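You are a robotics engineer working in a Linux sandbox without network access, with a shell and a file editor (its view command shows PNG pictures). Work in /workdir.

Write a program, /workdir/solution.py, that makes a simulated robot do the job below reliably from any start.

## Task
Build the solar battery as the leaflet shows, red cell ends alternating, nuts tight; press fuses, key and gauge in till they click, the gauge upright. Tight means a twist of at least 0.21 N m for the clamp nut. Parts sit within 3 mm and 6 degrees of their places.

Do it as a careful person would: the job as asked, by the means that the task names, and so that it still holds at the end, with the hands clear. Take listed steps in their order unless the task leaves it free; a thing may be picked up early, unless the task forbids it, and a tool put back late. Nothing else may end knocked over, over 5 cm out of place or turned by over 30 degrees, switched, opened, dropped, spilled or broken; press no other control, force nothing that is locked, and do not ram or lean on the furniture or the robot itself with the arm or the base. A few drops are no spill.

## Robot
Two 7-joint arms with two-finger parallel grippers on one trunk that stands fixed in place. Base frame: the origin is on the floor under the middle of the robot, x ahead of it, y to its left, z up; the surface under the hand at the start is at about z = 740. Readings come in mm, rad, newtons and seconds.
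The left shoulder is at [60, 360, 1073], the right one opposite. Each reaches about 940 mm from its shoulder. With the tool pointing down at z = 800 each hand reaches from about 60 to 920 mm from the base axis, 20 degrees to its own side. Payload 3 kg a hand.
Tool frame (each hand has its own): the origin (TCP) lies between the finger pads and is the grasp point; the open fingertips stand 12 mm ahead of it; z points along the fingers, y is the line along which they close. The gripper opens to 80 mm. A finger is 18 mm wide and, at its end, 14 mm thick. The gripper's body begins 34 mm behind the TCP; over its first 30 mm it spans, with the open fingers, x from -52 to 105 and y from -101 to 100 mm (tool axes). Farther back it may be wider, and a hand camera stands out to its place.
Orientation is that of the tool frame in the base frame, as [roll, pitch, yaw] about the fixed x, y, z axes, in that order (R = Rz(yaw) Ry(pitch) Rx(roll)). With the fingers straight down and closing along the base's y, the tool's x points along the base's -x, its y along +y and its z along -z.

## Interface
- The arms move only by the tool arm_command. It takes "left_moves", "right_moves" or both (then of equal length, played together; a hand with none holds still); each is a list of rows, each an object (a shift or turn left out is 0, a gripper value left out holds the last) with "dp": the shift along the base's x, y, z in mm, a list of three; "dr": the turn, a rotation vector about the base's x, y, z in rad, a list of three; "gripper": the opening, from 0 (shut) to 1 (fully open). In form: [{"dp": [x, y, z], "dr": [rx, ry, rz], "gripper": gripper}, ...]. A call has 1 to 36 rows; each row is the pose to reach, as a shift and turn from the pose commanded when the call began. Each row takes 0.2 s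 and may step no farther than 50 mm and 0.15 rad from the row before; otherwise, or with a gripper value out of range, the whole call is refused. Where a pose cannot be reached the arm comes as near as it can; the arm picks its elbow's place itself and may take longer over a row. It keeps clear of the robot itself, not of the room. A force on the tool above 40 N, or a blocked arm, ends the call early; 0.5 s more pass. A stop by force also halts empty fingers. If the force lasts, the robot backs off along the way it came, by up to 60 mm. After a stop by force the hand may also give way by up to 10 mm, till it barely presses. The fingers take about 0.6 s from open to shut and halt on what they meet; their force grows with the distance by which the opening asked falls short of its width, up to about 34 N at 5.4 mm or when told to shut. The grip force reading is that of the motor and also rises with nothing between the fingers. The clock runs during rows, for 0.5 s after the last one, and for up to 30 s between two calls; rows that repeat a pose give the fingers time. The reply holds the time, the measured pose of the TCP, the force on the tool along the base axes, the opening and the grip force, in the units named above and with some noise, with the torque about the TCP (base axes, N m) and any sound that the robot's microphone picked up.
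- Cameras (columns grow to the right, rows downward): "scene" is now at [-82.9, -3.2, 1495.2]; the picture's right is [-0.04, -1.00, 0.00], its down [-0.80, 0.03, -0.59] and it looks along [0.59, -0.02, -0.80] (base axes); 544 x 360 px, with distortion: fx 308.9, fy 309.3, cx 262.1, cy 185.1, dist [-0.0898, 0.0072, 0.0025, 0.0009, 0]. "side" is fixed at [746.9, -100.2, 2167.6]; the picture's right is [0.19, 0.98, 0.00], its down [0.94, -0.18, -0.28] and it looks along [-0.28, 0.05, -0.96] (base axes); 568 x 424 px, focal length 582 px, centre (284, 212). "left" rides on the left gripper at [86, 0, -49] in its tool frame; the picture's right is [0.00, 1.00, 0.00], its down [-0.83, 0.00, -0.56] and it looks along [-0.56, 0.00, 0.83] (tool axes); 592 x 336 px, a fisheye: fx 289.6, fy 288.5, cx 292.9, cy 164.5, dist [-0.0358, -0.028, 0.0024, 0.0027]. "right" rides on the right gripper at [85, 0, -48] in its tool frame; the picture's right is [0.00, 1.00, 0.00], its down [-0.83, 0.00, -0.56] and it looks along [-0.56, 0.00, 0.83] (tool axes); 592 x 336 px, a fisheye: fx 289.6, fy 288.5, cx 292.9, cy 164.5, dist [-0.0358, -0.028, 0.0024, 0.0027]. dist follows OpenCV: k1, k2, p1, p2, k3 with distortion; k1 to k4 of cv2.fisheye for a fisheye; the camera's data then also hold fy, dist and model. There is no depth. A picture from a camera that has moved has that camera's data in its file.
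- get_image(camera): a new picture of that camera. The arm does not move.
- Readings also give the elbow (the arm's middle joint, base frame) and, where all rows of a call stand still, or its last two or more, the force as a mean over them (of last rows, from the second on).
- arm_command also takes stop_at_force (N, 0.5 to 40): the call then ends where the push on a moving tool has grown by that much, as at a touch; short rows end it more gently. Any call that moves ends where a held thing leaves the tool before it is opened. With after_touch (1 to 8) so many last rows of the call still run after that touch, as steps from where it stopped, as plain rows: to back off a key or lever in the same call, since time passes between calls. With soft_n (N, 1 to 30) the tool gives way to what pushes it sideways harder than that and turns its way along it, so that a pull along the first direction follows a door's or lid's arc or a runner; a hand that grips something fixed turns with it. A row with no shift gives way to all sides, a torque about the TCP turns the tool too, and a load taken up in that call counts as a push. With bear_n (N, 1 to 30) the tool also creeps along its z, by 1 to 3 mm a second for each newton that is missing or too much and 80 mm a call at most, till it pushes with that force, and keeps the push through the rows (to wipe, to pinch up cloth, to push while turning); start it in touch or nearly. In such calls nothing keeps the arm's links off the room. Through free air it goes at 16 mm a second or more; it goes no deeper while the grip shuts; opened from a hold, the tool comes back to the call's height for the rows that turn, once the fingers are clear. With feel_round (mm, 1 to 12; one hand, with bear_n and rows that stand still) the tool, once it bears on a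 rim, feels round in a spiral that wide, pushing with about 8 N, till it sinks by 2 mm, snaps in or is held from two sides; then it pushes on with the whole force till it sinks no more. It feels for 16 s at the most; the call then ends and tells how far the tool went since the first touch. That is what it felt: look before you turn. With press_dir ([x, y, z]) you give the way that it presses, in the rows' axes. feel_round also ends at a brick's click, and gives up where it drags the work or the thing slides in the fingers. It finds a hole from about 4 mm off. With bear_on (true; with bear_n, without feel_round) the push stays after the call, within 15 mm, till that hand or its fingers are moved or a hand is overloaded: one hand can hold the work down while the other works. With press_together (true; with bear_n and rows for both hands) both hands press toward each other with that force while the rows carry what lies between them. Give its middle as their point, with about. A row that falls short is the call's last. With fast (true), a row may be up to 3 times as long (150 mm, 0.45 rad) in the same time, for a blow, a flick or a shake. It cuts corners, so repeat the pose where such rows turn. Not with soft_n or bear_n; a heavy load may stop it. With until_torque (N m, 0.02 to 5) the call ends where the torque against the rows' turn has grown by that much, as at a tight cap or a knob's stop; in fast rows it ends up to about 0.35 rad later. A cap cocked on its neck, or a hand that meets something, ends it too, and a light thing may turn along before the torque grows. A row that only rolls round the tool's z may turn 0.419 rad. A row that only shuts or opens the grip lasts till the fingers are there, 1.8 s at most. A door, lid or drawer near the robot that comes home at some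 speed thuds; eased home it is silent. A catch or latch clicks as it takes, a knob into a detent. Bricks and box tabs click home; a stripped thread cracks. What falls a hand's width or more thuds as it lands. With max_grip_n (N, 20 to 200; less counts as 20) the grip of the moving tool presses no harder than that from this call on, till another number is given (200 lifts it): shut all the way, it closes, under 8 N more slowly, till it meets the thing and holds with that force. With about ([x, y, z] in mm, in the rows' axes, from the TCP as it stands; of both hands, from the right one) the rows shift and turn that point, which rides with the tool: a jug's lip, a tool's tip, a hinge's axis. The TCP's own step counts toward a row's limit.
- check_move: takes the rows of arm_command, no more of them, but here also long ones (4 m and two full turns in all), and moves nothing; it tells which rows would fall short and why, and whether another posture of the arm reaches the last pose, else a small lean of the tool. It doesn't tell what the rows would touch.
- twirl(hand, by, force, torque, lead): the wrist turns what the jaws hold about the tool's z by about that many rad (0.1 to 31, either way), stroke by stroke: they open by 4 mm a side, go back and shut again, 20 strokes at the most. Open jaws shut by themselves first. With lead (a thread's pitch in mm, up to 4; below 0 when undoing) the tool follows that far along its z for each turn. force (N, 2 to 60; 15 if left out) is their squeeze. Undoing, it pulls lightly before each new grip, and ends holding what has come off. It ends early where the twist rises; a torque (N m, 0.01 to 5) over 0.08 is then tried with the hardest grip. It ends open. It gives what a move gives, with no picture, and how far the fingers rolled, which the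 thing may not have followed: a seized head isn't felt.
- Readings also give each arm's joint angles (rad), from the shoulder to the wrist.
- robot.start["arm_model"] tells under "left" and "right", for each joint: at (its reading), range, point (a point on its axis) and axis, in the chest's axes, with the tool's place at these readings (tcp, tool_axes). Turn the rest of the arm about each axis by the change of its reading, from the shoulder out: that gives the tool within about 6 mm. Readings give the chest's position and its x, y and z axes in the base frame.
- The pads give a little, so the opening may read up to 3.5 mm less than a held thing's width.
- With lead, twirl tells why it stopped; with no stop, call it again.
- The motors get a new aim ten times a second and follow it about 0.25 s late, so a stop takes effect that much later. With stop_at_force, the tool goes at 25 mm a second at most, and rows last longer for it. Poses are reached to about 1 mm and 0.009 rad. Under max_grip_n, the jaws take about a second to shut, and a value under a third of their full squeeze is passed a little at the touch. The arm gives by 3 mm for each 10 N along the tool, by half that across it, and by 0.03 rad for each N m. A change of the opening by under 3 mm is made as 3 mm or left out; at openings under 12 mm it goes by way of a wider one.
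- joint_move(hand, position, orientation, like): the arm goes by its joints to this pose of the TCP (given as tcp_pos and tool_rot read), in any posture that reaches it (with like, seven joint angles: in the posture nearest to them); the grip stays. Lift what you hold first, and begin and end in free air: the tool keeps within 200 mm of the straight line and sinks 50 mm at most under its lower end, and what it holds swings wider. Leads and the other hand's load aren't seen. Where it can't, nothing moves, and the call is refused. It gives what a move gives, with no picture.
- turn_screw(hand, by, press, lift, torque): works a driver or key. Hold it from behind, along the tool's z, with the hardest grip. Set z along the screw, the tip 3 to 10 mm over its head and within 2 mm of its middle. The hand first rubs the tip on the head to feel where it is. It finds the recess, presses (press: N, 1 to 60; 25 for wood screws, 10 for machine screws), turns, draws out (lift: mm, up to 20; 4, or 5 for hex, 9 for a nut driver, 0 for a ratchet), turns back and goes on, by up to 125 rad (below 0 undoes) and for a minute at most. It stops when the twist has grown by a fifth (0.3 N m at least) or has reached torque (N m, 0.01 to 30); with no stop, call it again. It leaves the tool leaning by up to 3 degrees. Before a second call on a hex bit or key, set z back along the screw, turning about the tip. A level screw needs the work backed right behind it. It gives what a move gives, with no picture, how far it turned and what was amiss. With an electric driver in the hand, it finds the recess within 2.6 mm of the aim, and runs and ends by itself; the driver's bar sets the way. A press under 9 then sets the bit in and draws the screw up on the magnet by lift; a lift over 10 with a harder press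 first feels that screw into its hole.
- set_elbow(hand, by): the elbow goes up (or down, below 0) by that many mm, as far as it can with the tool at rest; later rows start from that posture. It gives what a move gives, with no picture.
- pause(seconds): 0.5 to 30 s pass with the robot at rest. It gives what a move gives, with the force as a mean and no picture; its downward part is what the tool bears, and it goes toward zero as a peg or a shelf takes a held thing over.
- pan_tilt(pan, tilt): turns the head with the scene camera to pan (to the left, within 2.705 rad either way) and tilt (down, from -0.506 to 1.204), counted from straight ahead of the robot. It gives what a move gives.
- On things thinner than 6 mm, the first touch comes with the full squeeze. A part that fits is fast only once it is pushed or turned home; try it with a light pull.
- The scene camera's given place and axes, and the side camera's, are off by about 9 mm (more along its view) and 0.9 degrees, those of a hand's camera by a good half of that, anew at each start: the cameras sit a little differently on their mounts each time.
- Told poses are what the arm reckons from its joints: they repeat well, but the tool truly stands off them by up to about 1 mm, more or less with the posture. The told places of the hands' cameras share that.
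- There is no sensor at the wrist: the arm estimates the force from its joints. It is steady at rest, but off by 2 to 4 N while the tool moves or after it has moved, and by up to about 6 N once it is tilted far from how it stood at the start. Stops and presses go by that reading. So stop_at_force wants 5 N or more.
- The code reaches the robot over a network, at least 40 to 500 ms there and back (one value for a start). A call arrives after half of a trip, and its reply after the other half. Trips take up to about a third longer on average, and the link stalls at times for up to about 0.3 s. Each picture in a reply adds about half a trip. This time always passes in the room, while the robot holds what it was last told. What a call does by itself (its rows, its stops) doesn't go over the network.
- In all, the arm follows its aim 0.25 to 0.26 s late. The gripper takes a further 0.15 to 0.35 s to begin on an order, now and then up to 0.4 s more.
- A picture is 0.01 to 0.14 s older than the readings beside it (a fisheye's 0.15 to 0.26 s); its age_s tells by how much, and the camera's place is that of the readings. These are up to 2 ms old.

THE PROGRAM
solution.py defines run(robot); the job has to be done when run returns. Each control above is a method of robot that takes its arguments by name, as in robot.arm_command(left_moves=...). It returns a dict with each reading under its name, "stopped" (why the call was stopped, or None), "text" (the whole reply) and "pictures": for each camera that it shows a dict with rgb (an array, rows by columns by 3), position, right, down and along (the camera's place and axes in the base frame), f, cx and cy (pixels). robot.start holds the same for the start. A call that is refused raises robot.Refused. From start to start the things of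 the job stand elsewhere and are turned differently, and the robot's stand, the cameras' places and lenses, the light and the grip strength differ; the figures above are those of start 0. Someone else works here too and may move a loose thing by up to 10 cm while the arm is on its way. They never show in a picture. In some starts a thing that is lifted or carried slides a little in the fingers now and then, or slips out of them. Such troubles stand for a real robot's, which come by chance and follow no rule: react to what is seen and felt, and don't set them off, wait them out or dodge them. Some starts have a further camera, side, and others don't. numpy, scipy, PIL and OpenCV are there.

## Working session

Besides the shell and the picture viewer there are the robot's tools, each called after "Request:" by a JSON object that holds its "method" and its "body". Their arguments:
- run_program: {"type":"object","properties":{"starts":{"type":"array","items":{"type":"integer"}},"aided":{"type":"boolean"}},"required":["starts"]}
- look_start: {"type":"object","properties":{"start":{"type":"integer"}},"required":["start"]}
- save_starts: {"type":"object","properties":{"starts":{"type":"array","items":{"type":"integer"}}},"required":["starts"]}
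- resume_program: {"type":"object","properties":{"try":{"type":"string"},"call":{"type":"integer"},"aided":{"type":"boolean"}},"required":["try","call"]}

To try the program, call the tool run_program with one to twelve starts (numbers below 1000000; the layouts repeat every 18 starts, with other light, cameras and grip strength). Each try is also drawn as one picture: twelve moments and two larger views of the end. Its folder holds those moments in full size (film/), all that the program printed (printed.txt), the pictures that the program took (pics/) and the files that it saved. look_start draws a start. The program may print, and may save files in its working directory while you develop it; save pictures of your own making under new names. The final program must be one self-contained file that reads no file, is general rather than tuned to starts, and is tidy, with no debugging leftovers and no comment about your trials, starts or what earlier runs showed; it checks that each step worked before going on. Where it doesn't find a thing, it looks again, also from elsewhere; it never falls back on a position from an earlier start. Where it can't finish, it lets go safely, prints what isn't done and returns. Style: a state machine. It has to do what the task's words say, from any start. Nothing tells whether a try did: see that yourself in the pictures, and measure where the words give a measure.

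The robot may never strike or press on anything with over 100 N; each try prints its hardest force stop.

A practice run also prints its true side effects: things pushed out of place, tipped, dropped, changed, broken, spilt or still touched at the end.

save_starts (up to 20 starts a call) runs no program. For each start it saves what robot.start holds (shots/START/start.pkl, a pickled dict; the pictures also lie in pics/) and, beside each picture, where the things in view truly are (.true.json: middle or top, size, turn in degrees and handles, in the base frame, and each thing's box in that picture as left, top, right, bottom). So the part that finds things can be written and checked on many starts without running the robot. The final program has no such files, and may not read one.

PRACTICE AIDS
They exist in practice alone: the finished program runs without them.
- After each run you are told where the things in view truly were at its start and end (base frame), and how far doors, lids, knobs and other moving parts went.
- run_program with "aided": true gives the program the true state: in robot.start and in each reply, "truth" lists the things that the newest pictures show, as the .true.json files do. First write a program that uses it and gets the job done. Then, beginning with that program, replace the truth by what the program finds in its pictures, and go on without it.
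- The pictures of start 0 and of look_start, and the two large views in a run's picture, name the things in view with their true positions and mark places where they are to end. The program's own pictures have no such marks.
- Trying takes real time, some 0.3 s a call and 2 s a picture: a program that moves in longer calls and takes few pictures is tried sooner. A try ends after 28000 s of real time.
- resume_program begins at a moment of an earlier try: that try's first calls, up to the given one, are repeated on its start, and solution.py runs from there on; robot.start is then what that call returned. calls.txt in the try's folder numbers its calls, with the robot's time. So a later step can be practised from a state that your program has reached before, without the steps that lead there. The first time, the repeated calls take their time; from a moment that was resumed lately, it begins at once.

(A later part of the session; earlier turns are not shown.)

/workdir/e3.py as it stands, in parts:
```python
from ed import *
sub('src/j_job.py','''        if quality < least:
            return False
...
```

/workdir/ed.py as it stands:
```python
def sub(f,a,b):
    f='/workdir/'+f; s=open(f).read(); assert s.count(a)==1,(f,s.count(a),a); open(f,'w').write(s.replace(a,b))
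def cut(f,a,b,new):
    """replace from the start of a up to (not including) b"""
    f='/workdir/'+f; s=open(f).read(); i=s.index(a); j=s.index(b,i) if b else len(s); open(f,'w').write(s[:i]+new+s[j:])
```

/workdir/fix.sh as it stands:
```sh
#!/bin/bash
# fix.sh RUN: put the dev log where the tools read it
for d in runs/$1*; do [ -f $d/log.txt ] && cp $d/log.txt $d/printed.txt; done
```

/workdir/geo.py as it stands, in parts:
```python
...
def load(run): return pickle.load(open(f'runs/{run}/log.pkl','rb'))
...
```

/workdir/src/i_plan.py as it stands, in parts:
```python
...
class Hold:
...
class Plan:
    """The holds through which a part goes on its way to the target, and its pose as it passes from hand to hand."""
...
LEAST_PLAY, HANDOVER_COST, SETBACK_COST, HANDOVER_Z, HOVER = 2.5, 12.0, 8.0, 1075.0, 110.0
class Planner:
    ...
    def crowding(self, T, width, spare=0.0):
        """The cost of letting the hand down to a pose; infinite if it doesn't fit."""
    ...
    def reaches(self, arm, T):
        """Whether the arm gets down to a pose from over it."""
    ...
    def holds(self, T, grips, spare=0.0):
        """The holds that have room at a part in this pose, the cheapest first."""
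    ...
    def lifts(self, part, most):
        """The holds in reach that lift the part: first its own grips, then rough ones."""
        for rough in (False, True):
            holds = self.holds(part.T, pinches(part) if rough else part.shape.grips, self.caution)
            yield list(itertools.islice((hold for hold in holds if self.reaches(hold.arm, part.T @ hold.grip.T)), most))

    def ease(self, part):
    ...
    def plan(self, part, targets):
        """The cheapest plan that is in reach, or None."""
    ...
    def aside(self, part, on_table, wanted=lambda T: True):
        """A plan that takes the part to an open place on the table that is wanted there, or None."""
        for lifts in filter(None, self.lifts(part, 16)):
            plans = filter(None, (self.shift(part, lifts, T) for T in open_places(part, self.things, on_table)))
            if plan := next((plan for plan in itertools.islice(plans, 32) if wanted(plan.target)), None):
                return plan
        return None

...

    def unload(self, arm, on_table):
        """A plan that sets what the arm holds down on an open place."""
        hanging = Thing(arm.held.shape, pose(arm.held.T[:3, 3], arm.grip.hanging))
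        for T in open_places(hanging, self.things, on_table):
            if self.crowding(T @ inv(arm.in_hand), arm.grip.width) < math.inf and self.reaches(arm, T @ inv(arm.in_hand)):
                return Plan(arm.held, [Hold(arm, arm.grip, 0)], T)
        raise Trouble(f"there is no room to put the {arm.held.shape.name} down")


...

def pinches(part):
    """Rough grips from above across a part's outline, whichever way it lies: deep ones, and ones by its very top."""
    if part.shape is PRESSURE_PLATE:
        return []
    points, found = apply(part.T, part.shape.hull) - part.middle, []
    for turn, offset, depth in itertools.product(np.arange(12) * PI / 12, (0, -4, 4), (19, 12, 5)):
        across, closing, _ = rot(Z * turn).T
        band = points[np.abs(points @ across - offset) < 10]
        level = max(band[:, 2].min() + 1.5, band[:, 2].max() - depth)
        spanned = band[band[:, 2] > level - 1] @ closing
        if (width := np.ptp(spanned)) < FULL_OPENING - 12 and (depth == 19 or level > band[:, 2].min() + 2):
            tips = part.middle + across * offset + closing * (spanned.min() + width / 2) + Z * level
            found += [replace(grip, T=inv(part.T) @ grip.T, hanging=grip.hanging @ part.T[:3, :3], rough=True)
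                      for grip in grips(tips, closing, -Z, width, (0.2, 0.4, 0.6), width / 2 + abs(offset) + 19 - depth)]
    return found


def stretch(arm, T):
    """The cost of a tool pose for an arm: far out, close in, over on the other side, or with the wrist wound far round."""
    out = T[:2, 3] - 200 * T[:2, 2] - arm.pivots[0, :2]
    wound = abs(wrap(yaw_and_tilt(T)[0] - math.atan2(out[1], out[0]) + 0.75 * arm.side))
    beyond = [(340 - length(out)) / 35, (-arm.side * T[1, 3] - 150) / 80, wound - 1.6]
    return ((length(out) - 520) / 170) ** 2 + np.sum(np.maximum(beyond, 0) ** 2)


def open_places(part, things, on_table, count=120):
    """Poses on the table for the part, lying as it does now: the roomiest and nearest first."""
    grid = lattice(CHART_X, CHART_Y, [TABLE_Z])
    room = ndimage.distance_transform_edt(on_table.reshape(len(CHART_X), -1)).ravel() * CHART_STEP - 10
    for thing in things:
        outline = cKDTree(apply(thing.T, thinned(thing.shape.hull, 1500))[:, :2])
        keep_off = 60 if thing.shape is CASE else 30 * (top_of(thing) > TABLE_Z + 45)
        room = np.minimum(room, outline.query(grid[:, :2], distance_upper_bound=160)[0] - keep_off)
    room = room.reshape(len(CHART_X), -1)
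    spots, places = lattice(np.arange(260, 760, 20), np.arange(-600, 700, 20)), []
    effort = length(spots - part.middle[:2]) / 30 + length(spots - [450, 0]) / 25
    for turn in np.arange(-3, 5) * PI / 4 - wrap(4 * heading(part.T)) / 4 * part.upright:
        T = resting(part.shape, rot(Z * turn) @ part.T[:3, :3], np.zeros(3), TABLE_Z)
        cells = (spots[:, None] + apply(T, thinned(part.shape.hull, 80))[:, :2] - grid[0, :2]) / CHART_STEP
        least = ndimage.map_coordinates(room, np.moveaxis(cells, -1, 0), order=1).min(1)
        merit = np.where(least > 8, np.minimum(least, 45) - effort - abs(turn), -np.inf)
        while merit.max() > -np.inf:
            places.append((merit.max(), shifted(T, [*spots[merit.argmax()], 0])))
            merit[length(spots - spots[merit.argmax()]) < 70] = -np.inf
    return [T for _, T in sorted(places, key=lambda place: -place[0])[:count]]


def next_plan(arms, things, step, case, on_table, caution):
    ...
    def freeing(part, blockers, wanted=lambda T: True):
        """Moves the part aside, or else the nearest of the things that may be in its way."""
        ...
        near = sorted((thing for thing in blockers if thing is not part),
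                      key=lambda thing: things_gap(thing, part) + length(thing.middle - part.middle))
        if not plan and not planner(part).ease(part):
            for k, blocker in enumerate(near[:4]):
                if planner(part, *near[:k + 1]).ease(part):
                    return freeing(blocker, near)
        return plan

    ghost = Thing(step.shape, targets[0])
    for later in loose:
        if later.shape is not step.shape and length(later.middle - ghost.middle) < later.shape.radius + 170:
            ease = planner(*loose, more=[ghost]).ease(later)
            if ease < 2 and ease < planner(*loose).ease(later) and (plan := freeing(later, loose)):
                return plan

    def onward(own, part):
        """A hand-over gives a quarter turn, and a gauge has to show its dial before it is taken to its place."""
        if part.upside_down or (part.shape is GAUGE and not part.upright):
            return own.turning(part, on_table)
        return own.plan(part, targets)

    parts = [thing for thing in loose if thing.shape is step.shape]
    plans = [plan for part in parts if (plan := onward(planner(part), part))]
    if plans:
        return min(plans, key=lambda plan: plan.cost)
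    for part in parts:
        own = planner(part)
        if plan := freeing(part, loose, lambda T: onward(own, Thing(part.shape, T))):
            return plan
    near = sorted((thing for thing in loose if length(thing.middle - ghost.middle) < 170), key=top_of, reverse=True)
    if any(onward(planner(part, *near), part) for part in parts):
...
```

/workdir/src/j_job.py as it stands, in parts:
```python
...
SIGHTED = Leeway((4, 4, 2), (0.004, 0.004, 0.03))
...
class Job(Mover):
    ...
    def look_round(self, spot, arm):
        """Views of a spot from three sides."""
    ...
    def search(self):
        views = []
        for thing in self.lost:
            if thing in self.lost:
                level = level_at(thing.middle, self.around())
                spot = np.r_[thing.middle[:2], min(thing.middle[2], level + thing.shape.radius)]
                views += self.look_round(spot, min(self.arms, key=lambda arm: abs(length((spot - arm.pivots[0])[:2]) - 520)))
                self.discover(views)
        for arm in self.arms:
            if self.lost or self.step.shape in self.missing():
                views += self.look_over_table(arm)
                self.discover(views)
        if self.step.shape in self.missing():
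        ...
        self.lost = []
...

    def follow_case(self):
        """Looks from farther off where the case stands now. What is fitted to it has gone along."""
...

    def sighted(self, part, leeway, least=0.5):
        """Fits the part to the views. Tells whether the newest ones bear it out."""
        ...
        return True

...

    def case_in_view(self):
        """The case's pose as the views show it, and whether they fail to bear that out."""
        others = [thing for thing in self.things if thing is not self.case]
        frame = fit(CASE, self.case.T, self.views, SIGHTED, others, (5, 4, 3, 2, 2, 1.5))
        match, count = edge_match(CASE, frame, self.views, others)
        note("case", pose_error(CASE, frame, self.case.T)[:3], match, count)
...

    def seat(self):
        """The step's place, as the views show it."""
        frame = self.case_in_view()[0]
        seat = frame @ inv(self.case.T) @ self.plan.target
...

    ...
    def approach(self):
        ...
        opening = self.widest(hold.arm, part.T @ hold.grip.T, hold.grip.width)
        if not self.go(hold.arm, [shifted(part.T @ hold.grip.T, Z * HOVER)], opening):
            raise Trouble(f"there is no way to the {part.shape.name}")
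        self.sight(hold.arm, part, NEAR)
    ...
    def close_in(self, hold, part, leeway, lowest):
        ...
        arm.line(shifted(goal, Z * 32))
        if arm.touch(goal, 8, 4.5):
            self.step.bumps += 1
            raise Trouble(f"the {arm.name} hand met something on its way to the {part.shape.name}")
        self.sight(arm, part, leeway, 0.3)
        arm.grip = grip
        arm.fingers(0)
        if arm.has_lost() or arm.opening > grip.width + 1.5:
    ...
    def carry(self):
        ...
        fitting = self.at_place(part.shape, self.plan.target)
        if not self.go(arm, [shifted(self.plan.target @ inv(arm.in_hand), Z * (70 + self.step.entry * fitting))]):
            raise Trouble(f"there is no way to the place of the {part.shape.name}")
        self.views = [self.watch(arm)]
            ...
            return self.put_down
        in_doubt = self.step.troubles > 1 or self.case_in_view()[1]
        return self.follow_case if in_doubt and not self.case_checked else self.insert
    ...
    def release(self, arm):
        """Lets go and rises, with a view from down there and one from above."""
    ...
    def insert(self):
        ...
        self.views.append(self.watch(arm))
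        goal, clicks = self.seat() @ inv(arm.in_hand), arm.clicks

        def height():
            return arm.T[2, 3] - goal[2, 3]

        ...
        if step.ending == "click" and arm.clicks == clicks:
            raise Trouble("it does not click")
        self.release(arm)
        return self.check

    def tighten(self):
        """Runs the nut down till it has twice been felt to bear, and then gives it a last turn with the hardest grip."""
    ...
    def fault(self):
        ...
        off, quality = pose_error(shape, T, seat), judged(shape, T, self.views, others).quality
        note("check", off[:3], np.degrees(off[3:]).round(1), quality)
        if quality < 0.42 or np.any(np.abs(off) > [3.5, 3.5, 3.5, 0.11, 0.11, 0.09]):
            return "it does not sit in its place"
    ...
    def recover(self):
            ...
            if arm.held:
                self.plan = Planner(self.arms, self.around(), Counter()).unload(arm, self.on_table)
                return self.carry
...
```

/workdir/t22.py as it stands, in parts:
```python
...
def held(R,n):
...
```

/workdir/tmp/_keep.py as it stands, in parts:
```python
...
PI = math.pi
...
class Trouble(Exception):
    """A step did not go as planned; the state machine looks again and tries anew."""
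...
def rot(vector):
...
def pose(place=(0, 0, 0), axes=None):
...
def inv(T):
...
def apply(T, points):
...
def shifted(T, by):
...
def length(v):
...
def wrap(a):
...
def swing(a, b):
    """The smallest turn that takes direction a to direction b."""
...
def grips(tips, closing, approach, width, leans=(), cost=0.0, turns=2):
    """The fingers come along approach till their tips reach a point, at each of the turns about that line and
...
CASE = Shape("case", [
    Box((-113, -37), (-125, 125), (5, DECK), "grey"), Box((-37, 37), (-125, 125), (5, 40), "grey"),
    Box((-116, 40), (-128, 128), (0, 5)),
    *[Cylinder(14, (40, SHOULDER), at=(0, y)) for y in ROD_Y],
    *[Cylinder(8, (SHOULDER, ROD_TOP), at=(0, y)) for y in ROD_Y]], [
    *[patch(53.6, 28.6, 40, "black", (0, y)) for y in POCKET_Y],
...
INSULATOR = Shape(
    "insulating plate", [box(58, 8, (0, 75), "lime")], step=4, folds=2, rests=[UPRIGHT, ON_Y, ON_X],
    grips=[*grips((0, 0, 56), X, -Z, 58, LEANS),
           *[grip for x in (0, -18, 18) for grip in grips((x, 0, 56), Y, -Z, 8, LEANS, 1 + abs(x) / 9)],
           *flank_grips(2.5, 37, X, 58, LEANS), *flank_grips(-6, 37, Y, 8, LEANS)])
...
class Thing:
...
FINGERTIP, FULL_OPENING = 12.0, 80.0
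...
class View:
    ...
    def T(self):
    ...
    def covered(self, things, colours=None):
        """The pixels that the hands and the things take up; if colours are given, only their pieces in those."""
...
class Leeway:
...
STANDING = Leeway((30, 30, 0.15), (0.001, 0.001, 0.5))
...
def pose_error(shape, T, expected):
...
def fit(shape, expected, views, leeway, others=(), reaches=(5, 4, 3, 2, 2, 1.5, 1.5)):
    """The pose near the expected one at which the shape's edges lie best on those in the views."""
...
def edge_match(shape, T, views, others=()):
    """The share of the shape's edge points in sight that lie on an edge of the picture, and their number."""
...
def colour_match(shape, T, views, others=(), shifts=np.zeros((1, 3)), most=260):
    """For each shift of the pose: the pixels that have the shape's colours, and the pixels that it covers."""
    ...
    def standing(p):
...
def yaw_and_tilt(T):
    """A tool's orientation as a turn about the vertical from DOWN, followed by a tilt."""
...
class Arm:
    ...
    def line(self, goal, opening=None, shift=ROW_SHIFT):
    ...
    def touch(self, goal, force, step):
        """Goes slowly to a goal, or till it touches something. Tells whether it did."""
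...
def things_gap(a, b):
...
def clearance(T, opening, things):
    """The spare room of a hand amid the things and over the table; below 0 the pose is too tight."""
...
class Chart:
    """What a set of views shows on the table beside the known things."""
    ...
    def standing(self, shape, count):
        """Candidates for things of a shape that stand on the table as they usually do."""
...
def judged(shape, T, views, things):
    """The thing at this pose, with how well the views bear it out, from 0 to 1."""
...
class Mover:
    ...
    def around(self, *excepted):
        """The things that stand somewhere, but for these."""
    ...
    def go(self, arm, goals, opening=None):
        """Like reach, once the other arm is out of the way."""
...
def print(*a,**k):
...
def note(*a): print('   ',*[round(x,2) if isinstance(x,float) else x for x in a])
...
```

```bash
cd /workdir && cat > tmp/e.py <<'E'
import sys; sys.path.insert(0,'/workdir')
from ed import *
cut('src/i_plan.py','def pinches(','def stretch(','''def pinches(part):
    """Rough grips from above across a part's outline, whichever way it lies, where it doesn't taper between the pads."""
    points, found = apply(part.T, part.shape.hull) - part.middle, []
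    for turn, offset in itertools.product(np.arange(12) * PI / 12, (0, -4, 4)):
        across, closing, _ = rot(Z * turn).T
        strip = points[np.abs(points @ across - offset) < 10]
        side, height = strip @ closing, strip[:, 2]
        for level in np.arange(max(height.min() + 1.5, height.max() - 34), height.max() - 4, 6):
            spanned, on_pads = side[height > level - 1], side[(height > level + 2.5) & (height < level + 18)]
            if len(on_pads) and (width := np.ptp(spanned)) < min(FULL_OPENING - 12, np.ptp(on_pads) + 2):
                tips = part.middle + across * offset + closing * (spanned.min() + width / 2) + Z * level
                cost = width / 2 + abs(offset) + abs(height.max() - level - 19) / 2
                found += [replace(grip, T=inv(part.T) @ grip.T, hanging=grip.hanging @ part.T[:3, :3], rough=True)
                          for grip in grips(tips, closing, -Z, width, (0.2, 0.4, 0.6), cost)]
    return found


''')
sub('src/i_plan.py','''            yield list(itertools.islice((hold for hold in holds if self.reaches(hold.arm, part.T @ hold.grip.T)), most))
''','''            holds = (hold for hold in holds if not rough or clearance(part.T @ hold.grip.T, hold.grip.width + 8, [part]) >= 0)
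            yield list(itertools.islice((hold for hold in holds if self.reaches(hold.arm, part.T @ hold.grip.T)), most))
''')
cut('src/i_plan.py','    def unload(','@cache','''    def unload(self, arm, on_table, skip):
        """A plan that sets what the arm holds down on an open place, not on the first so many if there are more."""
        hanging = Thing(arm.held.shape, pose(arm.held.T[:3, 3], arm.grip.hanging))
        places = (T for T in open_places(hanging, self.things, on_table)
                  if self.crowding(T @ inv(arm.in_hand), arm.grip.width) < math.inf and self.reaches(arm, T @ inv(arm.in_hand)))
        if not (places := list(itertools.islice(places, skip + 1))):
            raise Trouble(f"there is no room to put the {arm.held.shape.name} down")
        return Plan(arm.held, [Hold(arm, arm.grip, 0)], places[-1])


''')
sub('src/i_plan.py','''    ghost = Thing(step.shape, targets[0])
    for later in loose:
''','''    ghost = Thing(step.shape, targets[0])
    on_place = [thing for thing in loose
                if any(things_gap(thing, Thing(step.shape, shifted(ghost.T, Z * up))) < 0 for up in (0, 10, 20, 40))]
    if on_place and max(on_place, key=top_of).shape is not step.shape:
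        return freeing(max(on_place, key=top_of), loose)
    for later in loose:
''')
sub('src/i_plan.py','''    parts = [thing for thing in loose if thing.shape is step.shape]
''','''    parts = [max(on_place, key=top_of)] if on_place else [thing for thing in loose if thing.shape is step.shape]
''')
sub('src/i_plan.py','''                return plan
    return None''','''                return plan
    return next(filter(None, (freeing(part, loose) for part in parts)), None)''')
# job
sub('src/j_job.py',"unload(arm, self.on_table)","unload(arm, self.on_table, 2 * (self.step.troubles - 1))")
sub('src/j_job.py','''        if not self.go(arm, [shifted(self.plan.target @ inv(arm.in_hand), Z * (70 + self.step.entry * fitting))]):
''','''        goal = shifted(self.plan.target @ inv(arm.in_hand), Z * self.step.entry * fitting)
        if not self.go(arm, [shifted(goal, Z * up) for up in (70, HOVER, 150)]):
''')
sub('src/j_job.py','''        if not self.go(hold.arm, [shifted(part.T @ hold.grip.T, Z * HOVER)], opening):
''','''        if not self.go(hold.arm, [shifted(part.T @ hold.grip.T, Z * up) for up in (HOVER, 150, 190)], opening):
''')
sub('src/j_job.py','''        if arm.touch(goal, 8, 4.5):
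            self.step.bumps += 1
            raise Trouble(f"the {arm.name} hand met something on its way to the {part.shape.name}")
''','''        if arm.touch(goal, 8, 4.5):
            if arm.T[2, 3] > goal[2, 3] + 1.5:
                self.step.bumps += 1
                raise Trouble(f"the {arm.name} hand met something on its way to the {part.shape.name}")
            arm.line(shifted(goal, Z * 1.5))
''')
cut('src/j_job.py','    def follow_case(','    def sighted(','''    def refit_case(self, views):
        """Finds in the views where the case stands now. What is fitted to it has gone along."""
        fitted = [thing for thing in self.things if thing.fitted]
        loose, found = self.around(self.case, *fitted), []
        for guess in [self.case, *Chart(views, loose, self.on_table).standing(CASE, 1)] if views else ():
            others = loose + [Thing(thing.shape, guess.T @ inv(self.case.T) @ thing.T) for thing in fitted]
            found.append(judged(CASE, fit(CASE, guess.T, views, STANDING, others), views, others))
        best = max(found, key=lambda case: case.quality, default=self.case)
        note("follow", pose_error(CASE, best.T, self.case.T), [round(case.quality, 2) for case in found])
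        if best.quality > 0.5:
            move = best.T @ inv(self.case.T)
            for thing in [self.case, *fitted]:
                thing.T = move @ thing.T

    def follow_case(self):
        """Looks at the case and the step's place from farther off and from several sides."""
        arm, place = self.plan.holds[-1].arm, inv(self.case.T) @ self.plan.target
        views = self.look_round((self.case.middle + self.plan.target[:3, 3]) / 2, arm)
        self.refit_case(views)
        self.plan.target, self.views, self.case_checked = self.case.T @ place, self.views + views, True
        return self.carry if arm.held else self.check

''')
sub('src/j_job.py','''                views += self.look_round(spot, min(self.arms, key=lambda arm: abs(length((spot - arm.pivots[0])[:2]) - 520)))
''','''                views += self.look_round(spot, min(self.arms, key=lambda arm: abs(length((spot - arm.pivots[0])[:2]) - 480)))
                if self.case_in_view(views)[1]:
                    self.refit_case(views)
''')
sub('src/j_job.py','''    def case_in_view(self):''','''    def case_in_view(self, views):''')
sub('src/j_job.py','fit(CASE, self.case.T, self.views, SIGHTED,','fit(CASE, self.case.T, views, SIGHTED,')
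sub('src/j_job.py','edge_match(CASE, frame, self.views, others)','edge_match(CASE, frame, views, others)')
sub('src/j_job.py','frame = self.case_in_view()[0]','frame = self.case_in_view(self.views)[0]')
sub('src/j_job.py','self.step.troubles > 1 or self.case_in_view()[1]','self.step.troubles > 1 or self.case_in_view(self.views)[1]')
sub('src/j_job.py','''        goal, clicks = self.seat() @ inv(arm.in_hand), arm.clicks
''','''        goal, clicks = self.seat() @ inv(arm.in_hand), arm.clicks
        if clearance(goal, arm.opening, self.around()) < -2:
            raise Trouble("the hand has no room as the part sits in it now")
''')
sub('src/j_job.py','''            raise Trouble("it does not click")
        self.release(arm)
        return self.check
''','''            raise Trouble("it does not click")
        in_doubt = step.ending == "rest" and height() > 4 or (step.shape is INSULATOR and arm.grip.width < 10)
        self.release(arm)
        return self.follow_case if in_doubt else self.check
''')
sub('src/j_job.py','''        note("check", off[:3], np.degrees(off[3:]).round(1), quality)
        if quality < 0.42 or np.any''','''        good, covered = np.transpose([np.r_[colour_match(shape, T, [view], others)] for view in self.views])
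        note("check", off[:3], np.degrees(off[3:]).round(1), quality, (good / (covered + 1)).round(2), covered.round())
        if quality < 0.42 or np.any''')
E
python3 tmp/e.py; export OMP_NUM_THREADS=1 OPENBLAS_NUM_THREADS=1;  python3 t35.py 018_start65 018_start64:477 018_start56:516 018_start63:511 018_start62:463
```

```text
== 018_start65 560 cell
  part [441. 391. 768.] in case [-79. 241.  27.] up [-0.58  0.82  0.  ] foot 1 own 0 pinch 0 ease 0 [('rack', 2)]
  plan None 2.5
== 018_start64 477 cell
  part [747.  10. 766.] in case [ 127. -138.   26.] up [-1.    0.01 -0.  ] foot 0 own 0 pinch 362 ease 1 []
  plan ('cell', [('right', 33, True, array([ 0.1 , -0.17, -0.98]))], array([ 548., -123.,  766.])) 3.9
== 018_start56 516 link
  part [ 519. -128.  782.] in case [-52. -77.  41.] up [-0.02  0.   -1.  ] foot 32 own 0 pinch 48 ease 1 [('case', 0), ('cell', 1), ('cell', 18), ('gauge', 3), ('insulating plate', 6)]
  plan ('link', [('left', 17, True, array([ 0.28,  0.28, -0.92]))], array([480., 200., 759.])) 5.9
== 018_start63 511 link
  part [466. -79. 780.] in case [-54. -79.  40.] up [0.02 0.   1.  ] foot 31 own 0 pinch 31 ease 1 [('case', -1), ('gauge', 0), ('key', 7), ('insulating plate', 19)]
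  plan ('link', [('right', 21, True, array([ 0.38,  0.1 , -0.92]))], array([ 440., -240.,  740.])) 3.8
== 018_start62 463 insulating plate
  part [525. 223. 782.] in case [-45.  73.  43.] up [-0.2  -0.98  0.01] foot 32 own 0 pinch 0 ease 0 [('case', 0), ('red fuse', 2), ('yellow fuse', 17), ('blue fuse', 0)]
  part [ 643. -137.  744.] in case [  74. -287.    5.] up [ 0.  1. -0.] foot 0 own 14 pinch 108 ease 2 []
  part [ 358. -119.  778.] in case [-212. -269.   38.] up [0.01 0.   1.  ] foot 0 own 56 pinch 2504 ease 2 []
  plan None 4.6
```

```bash
cd /workdir && cat > tmp/e.py <<'E'
import sys; sys.path.insert(0,'/workdir')
from ed import *
cut('src/i_plan.py','def pinches(','def stretch(','''def pinches(part):
    """Rough grips across a part's outline, whichever way it lies, where it doesn't taper between the pads.

    They come from above, and on a part that lies aslant also from halfway to its slant.
    """
    axes = part.T[:3, :3].T * np.sign(part.T[2, :3])[:, None]
    slant, found = swing(Z, axes[axes[:, 2].argmax()]), []
    tilts = [0 * slant] + [slant / 2] * int(length(slant) > 0.15)
    for tilt, turn, offset in itertools.product(tilts, np.arange(12) * PI / 12, (0, -4, 4)):
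        frame = pose(part.middle, rot(tilt) @ rot(Z * turn))
        to_part, points = inv(part.T) @ frame, apply(inv(frame) @ part.T, part.shape.hull)
        _, side, height = points[np.abs(points[:, 0] - offset) < 10].T
        for level in np.arange(max(height.min() + 1.5, height.max() - 34), height.max() - 4, 5):
            spanned, on_pads = side[height > level - 1], side[(height > level + 2.5) & (height < level + 18)]
            if len(on_pads) and (width := np.ptp(spanned)) < min(FULL_OPENING - 4, np.ptp(on_pads) + 2):
                tips = apply(to_part, [offset, spanned.min() + width / 2, level])
                cost = width / 2 + abs(offset) + abs(height.max() - level - 19) / 2
                found += [replace(grip, rough=True)
                          for grip in grips(tips, to_part[:3, 1], -to_part[:3, 2], width, (0.2, 0.4, 0.6), cost)]
    return found


''')
E
python3 tmp/e.py; export OMP_NUM_THREADS=1 OPENBLAS_NUM_THREADS=1;  python3 t35.py 018_start65 018_start64:477 018_start56:516 018_start63:511 018_start62:463; cat x_drop.py
```

```text
== 018_start65 560 cell
  part [441. 391. 768.] in case [-79. 241.  27.] up [-0.58  0.82  0.  ] foot 1 own 0 pinch 422 ease 1 [('rack', 2)]
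  plan ('cell', [('left', 57, True, array([ 0.02,  0.3 , -0.95]))], array([345., 498., 766.])) 7.4
== 018_start64 477 cell
  part [747.  10. 766.] in case [ 127. -138.   26.] up [-1.    0.01 -0.  ] foot 0 own 0 pinch 476 ease 1 []
  plan ('cell', [('right', 33, True, array([ 0.1 , -0.17, -0.98]))], array([ 548., -123.,  766.])) 5.0
== 018_start56 516 link
  part [ 519. -128.  782.] in case [-52. -77.  41.] up [-0.02  0.   -1.  ] foot 32 own 0 pinch 43 ease 1 [('case', 0), ('cell', 1), ('cell', 18), ('gauge', 3), ('insulating plate', 6)]
  plan ('link', [('left', 17, True, array([ 0.28,  0.28, -0.92]))], array([480., 200., 759.])) 6.0
== 018_start63 511 link
  part [466. -79. 780.] in case [-54. -79.  40.] up [0.02 0.   1.  ] foot 31 own 0 pinch 23 ease 1 [('case', -1), ('gauge', 0), ('key', 7), ('insulating plate', 19)]
  plan ('link', [('right', 21, True, array([ 0.38,  0.1 , -0.92]))], array([ 440., -240.,  740.])) 3.6
== 018_start62 463 insulating plate
  part [525. 223. 782.] in case [-45.  73.  43.] up [-0.2  -0.98  0.01] foot 32 own 0 pinch 0 ease 0 [('case', 0), ('red fuse', 2), ('yellow fuse', 17), ('blue fuse', 0)]
  part [ 643. -137.  744.] in case [  74. -287.    5.] up [ 0.  1. -0.] foot 0 own 14 pinch 176 ease 2 []
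  part [ 358. -119.  778.] in case [-212. -269.   38.] up [0.01 0.   1.  ] foot 0 own 56 pinch 3008 ease 2 []
  plan None 11.0

# practice only: lets go of a few parts on their way, to exercise the recovery
import random as _rnd
_carry=Job.carry; _D={}
DROP_KINDS=[[5,6,7],[8,9,10,11],[12,13,14],[15,16],[17],[18,19]]
def _drop_carry(j):
    if not _D:
        r=_rnd.Random(int(j.robot.start['pictures']['scene']['rgb'].sum()) if 'pictures' in j.robot.start else 1)
        for kind in r.sample(DROP_KINDS,3): _D[r.choice(kind)]=r.uniform(0.0,0.8)
        note('DROPS',{k:round(v,2) for k,v in _D.items()})
    k=j.steps.index(j.step); arm=j.plan.holds[-1].arm
    if _D.get(k) is None or j.plan.part.shape is not j.step.shape: return _carry(j)
    f=_D[k]; _D[k]=None; travel=arm.travel
    def dropping(poses,opening=None):
        del arm.travel
        n=int(f*len(poses))
        if n: travel(poses[:n])
        note('DROP at',arm.T[:3,3].round(0)); arm.fingers(arm.grip.width+12); arm.fingers(0)
        travel(poses[n:])
    arm.travel=dropping
    return _carry(j)
_drop_carry.__name__='carry'; Job.carry=_drop_carry
```

```bash
cd /workdir && export OMP_NUM_THREADS=1 OPENBLAS_NUM_THREADS=1; diff -rq src old/src_run018; grep -n "halfway to its slant" src/*.py; python3 build.py dev && timeout 500 python3 smoke.py 0 2>&1 | tail -4 | cut -c1-200; python3 - <<'E'
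import pickle
for r in (65,64,56,63,57,55):
    d=pickle.load(open(f'runs/018_start{r}/rec.pkl','rb')); print(r,[(k,sum(s[0] is not None for s in v['steps']),len(v['lost'])) for k,v in sorted(d['snaps'].items())][-14:])
E
```

```text
Files src/b_models.py and old/src_run018/b_models.py differ
Files src/d_vision.py and old/src_run018/d_vision.py differ
Files src/f_room.py and old/src_run018/f_room.py differ
Files src/g_finder.py and old/src_run018/g_finder.py differ
Files src/i_plan.py and old/src_run018/i_plan.py differ
Files src/j_job.py and old/src_run018/j_job.py differ
src/i_plan.py:180:    They come from above, and on a part that lies aslant also from halfway to its slant.
@544 nut at [ 685. -277.  749.] right w30 p[ 0.  0. 17.] z[ 0.  0. -1.] to [ 521. -110.  887.] yaw 1.6 cpu 22
the battery is built
calls 576 cpu 22 done 20 troubles []
start 0 calls 371 rows 2766
65 [(461, 9, 0), (481, 10, 0), (512, 10, 1), (521, 10, 0), (524, 10, 0), (560, 11, 0), (561, 11, 1), (569, 11, 1), (576, 11, 1), (582, 11, 1), (588, 11, 1), (595, 11, 1), (601, 11, 1), (607, 11, 1)]
64 [(342, 6, 0), (364, 7, 0), (384, 8, 0), (404, 9, 0), (424, 10, 0), (444, 11, 0), (461, 11, 1), (469, 11, 1), (477, 11, 1), (484, 11, 1), (491, 11, 1), (497, 11, 1), (503, 11, 1), (510, 11, 1)]
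56 [(401, 10, 0), (421, 11, 0), (444, 12, 0), (466, 13, 0), (482, 13, 1), (490, 13, 0), (510, 14, 1), (516, 14, 1), (523, 14, 1), (529, 14, 1), (535, 14, 1), (542, 14, 1), (548, 14, 1), (554, 14, 1)]
63 [(396, 10, 0), (416, 11, 0), (438, 12, 0), (458, 13, 0), (474, 13, 1), (481, 13, 0), (503, 14, 1), (511, 14, 1), (518, 14, 1), (524, 14, 1), (530, 14, 1), (537, 14, 1), (543, 14, 1), (549, 14, 1)]
57 [(658, 18, 0), (674, 18, 1), (709, 18, 1), (743, 18, 1), (762, 18, 0), (800, 19, 0), (805, 19, 1), (836, 19, 1), (871, 19, 1), (905, 19, 1), (937, 19, 1), (969, 19, 1), (1003, 19, 1), (1035, 19, 1)]
55 [(614, 18, 1), (620, 18, 0), (651, 19, 1), (683, 19, 1), (715, 19, 1), (734, 19, 0), (737, 19, 1), (739, 19, 0), (740, 19, 1), (767, 19, 1), (780, 19, 0), (783, 19, 1), (785, 19, 0), (786, 19, 1)]
```

```bash
cd /workdir && python3 build.py dev snap=018_start65:560 stop=12 && echo ok
```

```text
ok
```

Request:
{"method": "resume_program", "body": {"try": "018_start65", "call": 560, "aided": true}}

```text
start 65: the program ran to its end; ended at 1393 s after 178 calls; force stops 0; side effects: none; picture: runs/019_start65/film.png
truly, at the start (base frame, mm): battery cell middle [627.0, 479.0, 798.0], turned -175.0 degrees; battery cell middle [369.0, 360.0, 798.0], turned 148.0 degrees; battery cell middle [445.0, 627.0, 798.0], turned 154.0 degrees; battery cell middle [614.0, 328.0, 798.0], turned 85.0 degrees; insulating plate middle [463.0, 523.0, 782.0], turned -90.0 degrees; copper link middle [337.0, -48.0, 749.0], turned 18.0 degrees; insulating plate middle [463.0, 478.0, 782.0], turned -90.0 degrees; copper link middle [452.0, -186.0, 749.0], turned -44.0 degrees; insulating plate middle [463.0, 433.0, 782.0], turned -90.0 degrees; copper link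 middle [269.0, -251.0, 749.0], turned -90.0 degrees; red terminal middle [434.0, -26.0, 761.0], turned -93.0 degrees; black terminal middle [424.0, -121.0, 761.0], turned -151.0 degrees; pressure plate middle [342.0, 128.0, 746.0], turned 92.0 degrees; clamp nut middle [509.0, -292.0, 748.0], turned -163.0 degrees; clamp nut middle [572.0, -281.0, 748.0], turned -43.0 degrees; red fuse middle [342.0, -124.0, 744.0], turned 176.0 degrees
truly, at the end (base frame, mm): battery cell middle [519.0, 216.0, 806.0], turned -90.0 degrees; battery cell middle [519.0, 172.0, 806.0], turned 90.0 degrees; battery cell middle [520.0, 129.0, 806.0], turned -90.0 degrees; battery cell middle [520.0, 84.0, 806.0], turned 90.0 degrees; insulating plate middle [519.0, 194.0, 785.0], turned -90.0 degrees; copper link middle [321.0, -62.0, 749.0], turned 6.0 degrees; insulating plate middle [520.0, 150.0, 785.0], turned -90.0 degrees; copper link middle [452.0, -186.0, 749.0], turned -44.0 degrees; insulating plate middle [520.0, 106.0, 785.0], turned -90.0 degrees; copper link middle [269.0, -251.0, 749.0], turned -90.0 degrees; red terminal middle [436.0, -28.0, 761.0], turned -94.0 degrees; black terminal middle [424.0, -121.0, 761.0], turned -151.0 degrees; pressure plate middle [661.0, -259.0, 746.0], turned 90.0 degrees; clamp nut middle [509.0, -292.0, 748.0], turned -163.0 degrees; clamp nut middle [572.0, -281.0, 748.0], turned -43.0 degrees; red fuse middle [440.0, 247.0, 777.0], turned 91.0 degrees
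cell: the right arm was stopped: out of reach
cell: the right arm was stopped: out of reach
cell: the right arm was stopped: out of reach
cell: the right arm was stopped: out of reach
cell: the right arm was stopped: out of reach
STOP at call 738
not done: link, link, link, red terminal, black terminal, pressure plate, nut, nut
calls 738 cpu 73 done 12 troubles [('cell', 2), ('cell', 1), ('cell', 1), ('cell', 7)]
```

```bash
cd /workdir && ./fix.sh 019; grep -v "^    case\|in hand" runs/019_start65/printed.txt | cut -c1-230 | head -60
```

```text
@560 cell at [441. 391. 768.] left w57 p[-3. 13. 58.] z[ 0.3  -0.95 -0.  ] rough to [345. 498. 766.] yaw 1.6 cpu 8
    sight 564 [0. 0. 0.] [0. 0. 0.] 0.41 NOT
cell: the cell is not where it was
    FOUND cell [439. 388. 764.] up [-0.51  0.86  0.01] 0.85
@571 cell at [439. 388. 766.] left w56 p[-2. 13. 59.] z[ 0.26 -0.96 -0.01] rough to [341. 498. 765.] yaw 1.6 cpu 23
    sight 573 [ 0.1  0.  -1.3] [-0.3 -0.1  0.6] 0.85 
    sight 575 [0.1 0.1 0.2] [-0.2 -0.1 -0.1] 0.77 
    sight 578 [-0.3  0.   0.7] [-0.2  0.1  0.2] 0.71 
    FOUND cell [347. 440. 754.] up [-0.  1.  0.] 0.82
@596 cell at [347. 440. 754.] left w52 p[ 0.  5. 51.] z[ 0.   -0.96  0.3 ] > w52 p[ 0. -0. 97.] z[ 0.    0.15 -0.99] to [520.  84. 748.] yaw 1.6 cpu 29
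    sight 599 [0.3 0.5 0. ] [ 0.  -0.   0.1] 0.88 
    sight 601 [0. 0. 0.] [0. 0. 0.] 0.41 NOT
cell: the cell is not where it was
    FOUND cell [289. 404. 753.] up [0. 1. 0.] 0.85
@609 cell at [289. 404. 754.] right w52 p[ 0.  6. 53.] z[-0.   -0.9  -0.43] to [ 342. -196.  754.] yaw 2.3 cpu 35
      [611] arm_command: right hand out of reach, approached as far as the arm can: row 18 (row 18: the arm would meet the other arm; short by 20.0 mm and 0.035 rad)
cell: the right arm was stopped: out of reach
    FOUND cell [289. 404. 753.] up [-0.  1.  0.] 0.91
@620 cell at [289. 404. 754.] right w52 p[ 0.  6. 53.] z[-0.   -0.9  -0.43] to [ 342. -196.  754.] yaw 2.3 cpu 41
      [622] arm_command: right hand out of reach, approached as far as the arm can: row 18 (row 18: the arm would meet the other arm; short by 20.0 mm and 0.035 rad)
cell: the right arm was stopped: out of reach
    FOUND cell [290. 404. 753.] up [0.   1.   0.01] 0.9
@631 cell at [290. 404. 754.] right w52 p[ 0.  6. 53.] z[-0.   -0.9  -0.43] to [ 342. -196.  754.] yaw 2.3 cpu 46
      [633] arm_command: right hand out of reach, approached as far as the arm can: row 18 (row 18: the arm would meet the other arm; short by 22.0 mm and 0.052 rad)
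cell: the right arm was stopped: out of reach
    FOUND cell [290. 404. 753.] up [ 0.    1.   -0.01] 0.93
@640 cell at [290. 404. 754.] right w52 p[ 0.  6. 53.] z[-0.   -0.9  -0.43] to [ 342. -196.  755.] yaw 2.3 cpu 51
      [642] arm_command: right hand out of reach, approached as far as the arm can: row 18 (row 18: the arm would meet the other arm; short by 20.0 mm and 0.035 rad)
cell: the right arm was stopped: out of reach
    FOUND cell [289. 404. 754.] up [-0.01  1.    0.01] 0.89
@651 cell at [289. 404. 754.] right w52 p[ 0.  6. 53.] z[-0.   -0.9  -0.43] to [ 322. -156.  754.] yaw 2.3 cpu 57
      [653] arm_command: right hand out of reach, approached as far as the arm can: row 18 (row 18: the arm would meet the other arm; short by 22.0 mm and 0.035 rad)
cell: the right arm was stopped: out of reach
    FOUND cell [289. 404. 754.] up [-0.02  1.    0.02] 0.9
@662 cell at [289. 404. 755.] right w52 p[ 0.  6. 53.] z[-0.   -0.9  -0.43] to [ 322. -156.  754.] yaw 2.3 cpu 62
    sight 667 [ 0.2 -0.5 -1.4] [ 0.3 -0.1  0.1] 0.92 
    sight 669 [-0.1  0.3 -0.3] [ 0.5 -0.7 -0.1] 0.81 
    sight 672 [-0.  -0.2  0.1] [-0.1 -0.4 -0.1] 0.7 
    FOUND cell [ 361. -199.  753.] up [-0.  1. -0.] 0.85
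@693 cell at [ 361. -199.  754.] left w52 p[ 0.  4. 52.] z[ 0.   -0.99 -0.15] > w52 p[ 0. -1. 98.] z[ 0.    0.3  -0.96] to [520.  84. 748.] yaw 1.6 cpu 68
    sight 696 [-0.  -0.3 -0.6] [-0.1 -0.1 -0.1] 0.9 
    sight 698 [-0.1  0.2  0.5] [-0.3 -0.1 -0. ] 0.89 
    sight 701 [-0.2  0.3  0.6] [ 0.2  0.4 -0.1] 0.75 
    sight 708 [-0.1 -0.  -1.6] [ 0.2  0.6 -0.2] 0.74 
    sight 710 [ 0.1 -0.1  1.3] [-0.4 -0.2  0.1] 0.72 
    sight 713 [-0.   0.   0.6] [-0.1  0.  -0. ] 0.69 
    follow [ 0.05 -0.   -0.39 -0.   -0.    0.  ] [0.67, 0.09, 0.67, 0.41]
    sunk [-0.16  0.7  -1.15] [-1.7  0.7  2.5]
    check [-0.46  1.48 -1.11] [0.5 0.  0.1] 0.8 [0.88 0.93] [11199.  6713.]
STOP at call 738
not done: link, link, link, red terminal, black terminal, pressure plate, nut, nut
calls 738 cpu 73 done 12 troubles [('cell', 2), ('cell', 1), ('cell', 1), ('cell', 7)]
```

```bash
cd /workdir && cat > tmp/e.py <<'E'
import sys; sys.path.insert(0,'/workdir')
from ed import *
cut('src/i_plan.py','def stretch(','def open_places(','''def stretch(arm, T):
    """The cost of a tool pose for an arm: far out, close to a shoulder, over on the other side, or with the wrist wound."""
    out, across = T[:2, 3] - 200 * T[:2, 2] - arm.pivots[0, :2] * [[1, 1], [1, -1]]
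    wound = abs(wrap(yaw_and_tilt(T)[0] - math.atan2(out[1], out[0]) + 0.75 * arm.side))
    beyond = [(340 - length(out)) / 35, (340 - length(across)) / 20, (-arm.side * T[1, 3] - 150) / 80, wound - 1.6]
    return ((length(out) - 520) / 170) ** 2 + np.sum(np.maximum(beyond, 0) ** 2)


''')
E
python3 tmp/e.py; export OMP_NUM_THREADS=1 OPENBLAS_NUM_THREADS=1;  python3 t35.py 019_start65:609; python3 - <<'E'
import pickle,numpy as np
from scipy.spatial.transform import Rotation as R
d=pickle.load(open('runs/019_start65/rec.pkl','rb'))
for n in (611,622,667,672):
    r=[r for _,_,r in d['log'][:n+1-d['n0']] if 'left_tcp_pos' in r][-1]
    z=R.from_euler('xyz',r['right_tool_rot']).as_matrix()[:,2]; w=np.array(r['right_tcp_pos'])-200*z
    print(n,r['right_tcp_pos'],z.round(2),w.round(),np.hypot(w[0]-60,w[1]-360).round(),r['right_elbow'],r['left_tcp_pos'],r['left_elbow'])
E
```

```text
== 019_start65 609 cell
  part [289. 404. 754.] in case [-231.  254.   13.] up [0. 1. 0.] foot 0 own 14 pinch 1020 ease 1 []
  plan ('cell', [('left', 66, True, array([-0.28, -0.49, -0.83]))], array([345., 498., 754.])) 3.3
611 [291.6, 390.4, 938.3] [ 0.03  0.42 -0.91] [ 286.  307. 1120.] 232.0 [238.0, -138.0, 1233.9] [420.4, 759.9, 1080.1] [105.9, 415.9, 1391.9]
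622 [293.3, 390.4, 938.7] [ 0.02  0.42 -0.91] [ 289.  307. 1120.] 235.0 [240.9, -139.2, 1231.9] [420.6, 760.0, 1080.2] [106.9, 414.9, 1391.1]
667 [290.1, 409.7, 870.6] [ 0.02  0.42 -0.91] [ 287.  327. 1053.] 229.0 [244.2, -112.1, 1180.0] [420.2, 759.6, 1080.0] [104.0, 415.9, 1392.0]
672 [289.8, 409.3, 759.9] [ 0.02  0.44 -0.9 ] [285. 322. 940.] 228.0 [240.0, -90.1, 1113.9] [420.1, 759.8, 1080.0] [104.0, 415.9, 1392.0]
```

```bash
cd /workdir && python3 build.py dev snap=018_start56:510 stop=15 && echo ok
```

```text
ok
```

Request:
{"method": "resume_program", "body": {"try": "018_start56", "call": 510}}

```text
start 56: the program ran to its end; ended at 1285 s after 175 calls; force stops 2, the hardest at 51 N; side effects: sb link2 on the floor; picture: runs/020_start56/film.png
truly, at the start (base frame, mm): battery cell middle [639.0, 82.0, 798.0], turned -1.0 degrees; battery cell middle [574.0, 182.0, 798.0], turned -26.0 degrees; battery cell middle [440.0, 351.0, 798.0], turned 146.0 degrees; battery cell middle [735.0, 227.0, 798.0], turned -138.0 degrees; insulating plate middle [352.0, 229.0, 782.0], turned -79.0 degrees; copper link middle [430.0, -448.0, 749.0], turned -174.0 degrees; insulating plate middle [361.0, 185.0, 782.0], turned -79.0 degrees; copper link middle [527.0, -235.0, 749.0], turned -87.0 degrees; insulating plate middle [369.0, 140.0, 782.0], turned -79.0 degrees; copper link middle [451.0, -242.0, 749.0], turned -136.0 degrees; red terminal middle [479.0, -322.0, 761.0], turned 85.0 degrees; black terminal middle [322.0, -272.0, 761.0], turned -145.0 degrees; pressure plate middle [371.0, -43.0, 746.0], turned -97.0 degrees; clamp nut middle [367.0, -201.0, 748.0], turned 0.0 degrees; clamp nut middle [373.0, -286.0, 748.0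], turned -170.0 degrees; red fuse middle [327.0, -126.0, 751.0], turned -97.0 degrees
truly, at the end (base frame, mm): battery cell middle [571.0, -116.0, 806.0], turned 90.0 degrees; battery cell middle [570.0, 16.0, 806.0], turned -90.0 degrees; battery cell middle [570.0, -28.0, 806.0], turned 90.0 degrees; battery cell middle [570.0, -72.0, 806.0], turned -90.0 degrees; insulating plate middle [570.0, -94.0, 785.0], turned 90.0 degrees; copper link middle [555.0, -49.0, 865.0], turned -90.0 degrees; insulating plate middle [570.0, -50.0, 785.0], turned -90.0 degrees; copper link middle [585.0, -5.0, 865.0], turned -90.0 degrees; insulating plate middle [571.0, -6.0, 785.0], turned -90.0 degrees; copper link middle [209.0, -410.0, 9.0], turned -42.0 degrees; red terminal middle [479.0, -322.0, 761.0], turned 85.0 degrees; black terminal middle [322.0, -272.0, 761.0], turned -145.0 degrees; pressure plate middle [371.0, -43.0, 746.0], turned -97.0 degrees; clamp nut middle [367.0, -201.0, 748.0], turned 0.0 degrees; clamp nut middle [373.0, -286.0, 748.0], turned -170.0 degrees; red fuse middle [490.0, 48.0, 777.0], turned 90.0 degrees
link: the right hand met something on its way to the link
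link: the right hand met something on its way to the link
link: the left hand met something on its way to the link
link: the left arm was stopped: stopped in row 4 (left hand): the force on the tool passed its limit at 51 N (the readings are from after the stop) (hand on the other arm); the commanded pose is now the measured one
link: the left arm was stopped: stopped in row 4 (left hand): the force on the tool passed its limit at 51 N (the readings are from after the stop) (hand on the other arm); the commanded pose is now the measured one
link: the right arm was stopped: it fell short
not done: link, red terminal, black terminal, pressure plate, nut, nut
calls 685 cpu 32 done 14 troubles [('link', 1), ('link', 8)]
```

```bash
cd /workdir && ./fix.sh 020; grep -v "^    case\|in hand" runs/020_start56/printed.txt | cut -c1-200 | head -40; python3 build.py dev snap=018_start57:805 && echo ok
```

```text
    FOUND link [ 519. -128.  781.] up [-0.01 -0.02 -1.  ] 0.8
@516 link at [ 519. -128.  781.] left w17 p[-0. -1. -7.] z[-0.03  0.4   0.91] rough to [480. 200. 759.] yaw -3.1 cpu 11
    sight 519 [-0.3 -1.5  0.5] [0.  0.  0.2] 0.88 
    sight 521 [0.3 0.5 0.7] [ 0.1 -0.  -0.1] 0.85 
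    sight 524 [0.3 0.4 0.7] [ 0.2 -0.   0.1] 0.8 
    FOUND link [479. 200. 751.] up [-0.02  0.   -1.  ] 0.73
@544 link at [479. 200. 751.] left w62 p[ 0.  0. -5.] z[0. 0. 1.] > w18 p[-6.  0. 13.] z[1. 0. 0.] to [480. 209. 747.] yaw 1.6 cpu 16
    sight 547 [ 0.   0.2 -0.3] [ 0.1  0.  -0.6] 0.86 
    sight 549 [-0.4  0.1  0.1] [0.4 0.2 0.2] 0.84 
    sight 552 [ 0.  -0.1 -0.3] [ 0.7  0.1 -0.1] 0.83 
    sight 559 [-0.9  1.  -1.8] [0.2 0.2 0.1] 0.83 
    sight 561 [-0.3  0.  -0.1] [ 0.8 -0.3 -0.6] 0.82 
link: the right hand met something on its way to the link
    FOUND link [480. 220. 750.] up [-0.03 -0.   -1.  ] 0.86
@580 link at [480. 220. 750.] left w62 p[-0.  0. -6.] z[0.15 0.   0.99] > w18 p[-7.  0. 13.] z[ 0.99 -0.   -0.15] to [487. 207. 747.] yaw 0.8 cpu 20
    sight 582 [-0.1  0.1 -0.2] [-0.  -0.1 -0.3] 0.81 
    sight 584 [-0.1  0.2  0.7] [-0.  -0.   0.4] 0.84 
    sight 587 [-0.1 -0.1 -0. ] [ 0.4 -0.  -0. ] 0.86 
    sight 594 [-0.7  0.7 -1.9] [1.9 1.7 0.6] 0.83 
    sight 596 [-0.  -0.2  0.3] [ 0.1 -1.  -0.6] 0.82 
link: the right hand met something on its way to the link
    FOUND link [479. 220. 750.] up [-0. -0. -1.] 0.82
@617 link at [479. 220. 750.] left w62 p[ 0.  0. -5.] z[0. 0. 1.] > w18 p[-8.  0. 14.] z[ 0.96 -0.   -0.3 ] to [487. 207. 747.] yaw 0.8 cpu 26
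    sight 620 [ 0.1 -0.  -0.7] [ 0.  -0.  -0.4] 0.83 
    sight 622 [0.2 0.2 0.6] [ 0.  -0.2 -0. ] 0.83 
    sight 625 [0.1 0.1 0.2] [ 0.2 -0.4  0.2] 0.84 
    sight 633 [-1.5  1.3 -1.8] [ 2.1  0.2 -0.5] 0.8 
    sight 635 [ 0.2 -0.4  0.8] [-1.7  0.1  0.2] 0.81 
link: the right hand met something on its way to the link
    FOUND link [482. 220. 749.] up [-0.03 -0.01 -1.  ] 0.86
@655 link at [482. 220. 750.] right w62 p[ 0.  0. -6.] z[-0.15  0.    0.99] > w18 p[-7.  0. 13.] z[ 0.99  0.   -0.15] to [551. 220. 747.] yaw 0.0 cpu 31
    sight 658 [-1.5  1.2  0.6] [0.  0.  0.1] 0.81 
    sight 660 [ 0.3  0.4 -0.7] [-0.3  0.5 -0.4] 0.81 
    sight 663 [-0.3 -0.4  0.5] [-0.2  1.   0.5] 0.82 
    sight 670 [ 1.  -1.2 -0.6] [-1.4  1.  -0.9] 0.67 
    sight 672 [-0.4 -0.6  0.6] [ 0.7 -1.3  1.3] 0.76 
link: the left hand met something on its way to the link
      [675] arm_command: heard: thud, thud
      [676] arm_command: stops so far: 1, the hardest at 51 N | stopped in row 4 (left hand): the force on the tool passed its limit at 51 N (the readings are from after the stop) (hand on the other a
link: the left arm was stopped: stopped in row 4 (left hand): the force on the tool passed its limit at 51 N (the readings are from after the stop) (hand on the other arm); the commanded pose is now t
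ok
```

Request:
{"method": "resume_program", "body": {"try": "018_start57", "call": 805}}

```text
start 57: the program ran to its end; ended at 1748 s after 61 calls; force stops 1, the hardest at 40 N; side effects: none; picture: runs/021_start57/film.png
truly, at the start (base frame, mm): battery cell middle [656.0, 310.0, 798.0], turned 113.0 degrees; battery cell middle [346.0, 537.0, 798.0], turned -90.0 degrees; battery cell middle [764.0, 524.0, 798.0], turned -136.0 degrees; battery cell middle [685.0, 582.0, 798.0], turned -41.0 degrees; insulating plate middle [502.0, 383.0, 782.0], turned -63.0 degrees; copper link middle [524.0, -260.0, 749.0], turned -67.0 degrees; insulating plate middle [522.0, 343.0, 782.0], turned -63.0 degrees; copper link middle [416.0, -378.0, 749.0], turned -3.0 degrees; insulating plate middle [543.0, 303.0, 782.0], turned -63.0 degrees; copper link middle [554.0, -402.0, 749.0], turned -29.0 degrees; red terminal middle [397.0, -90.0, 761.0], turned 81.0 degrees; black terminal middle [413.0, 25.0, 761.0], turned 129.0 degrees; pressure plate middle [356.0, 196.0, 746.0], turned 93.0 degrees; clamp nut middle [688.0, -208.0, 748.0], turned -122.0 degrees; clamp nut middle [612.0, -328.0, 748.0], turned -113.0 degrees; red fuse middle [507.0, -170.0, 744.0], turned 112.0 degrees
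truly, at the end (base frame, mm): battery cell middle [570.0, 122.0, 806.0], turned 90.0 degrees; battery cell middle [569.0, 78.0, 806.0], turned -90.0 degrees; battery cell middle [569.0, 34.0, 806.0], turned 90.0 degrees; battery cell middle [569.0, 167.0, 806.0], turned -90.0 degrees; insulating plate middle [570.0, 144.0, 785.0], turned 90.0 degrees; copper link middle [555.0, 99.0, 865.0], turned -91.0 degrees; insulating plate middle [569.0, 56.0, 785.0], turned -91.0 degrees; copper link middle [584.0, 57.0, 865.0], turned 90.0 degrees; insulating plate middle [570.0, 100.0, 785.0], turned -90.0 degrees; copper link middle [584.0, 145.0, 865.0], turned 90.0 degrees; red terminal middle [554.0, 167.0, 877.0], turned 80.0 degrees; black terminal middle [554.0, 33.0, 877.0], turned 129.0 degrees; pressure plate middle [570.0, 100.0, 881.0], turned -90.0 degrees; clamp nut middle [570.0, 210.0, 896.0], turned -154.0 degrees; clamp nut middle [570.0, -10.0, 896.0], turned -146.0 degrees; red fuse middle [490.0, 198.0, 777.0], turned 90.0 degrees
nut: the nut is not where it was
the battery is built
calls 866 cpu 10 done 20 troubles [('blue fuse', 1), ('black terminal', 1), ('pressure plate', 3), ('nut', 3), ('nut', 2)]
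```

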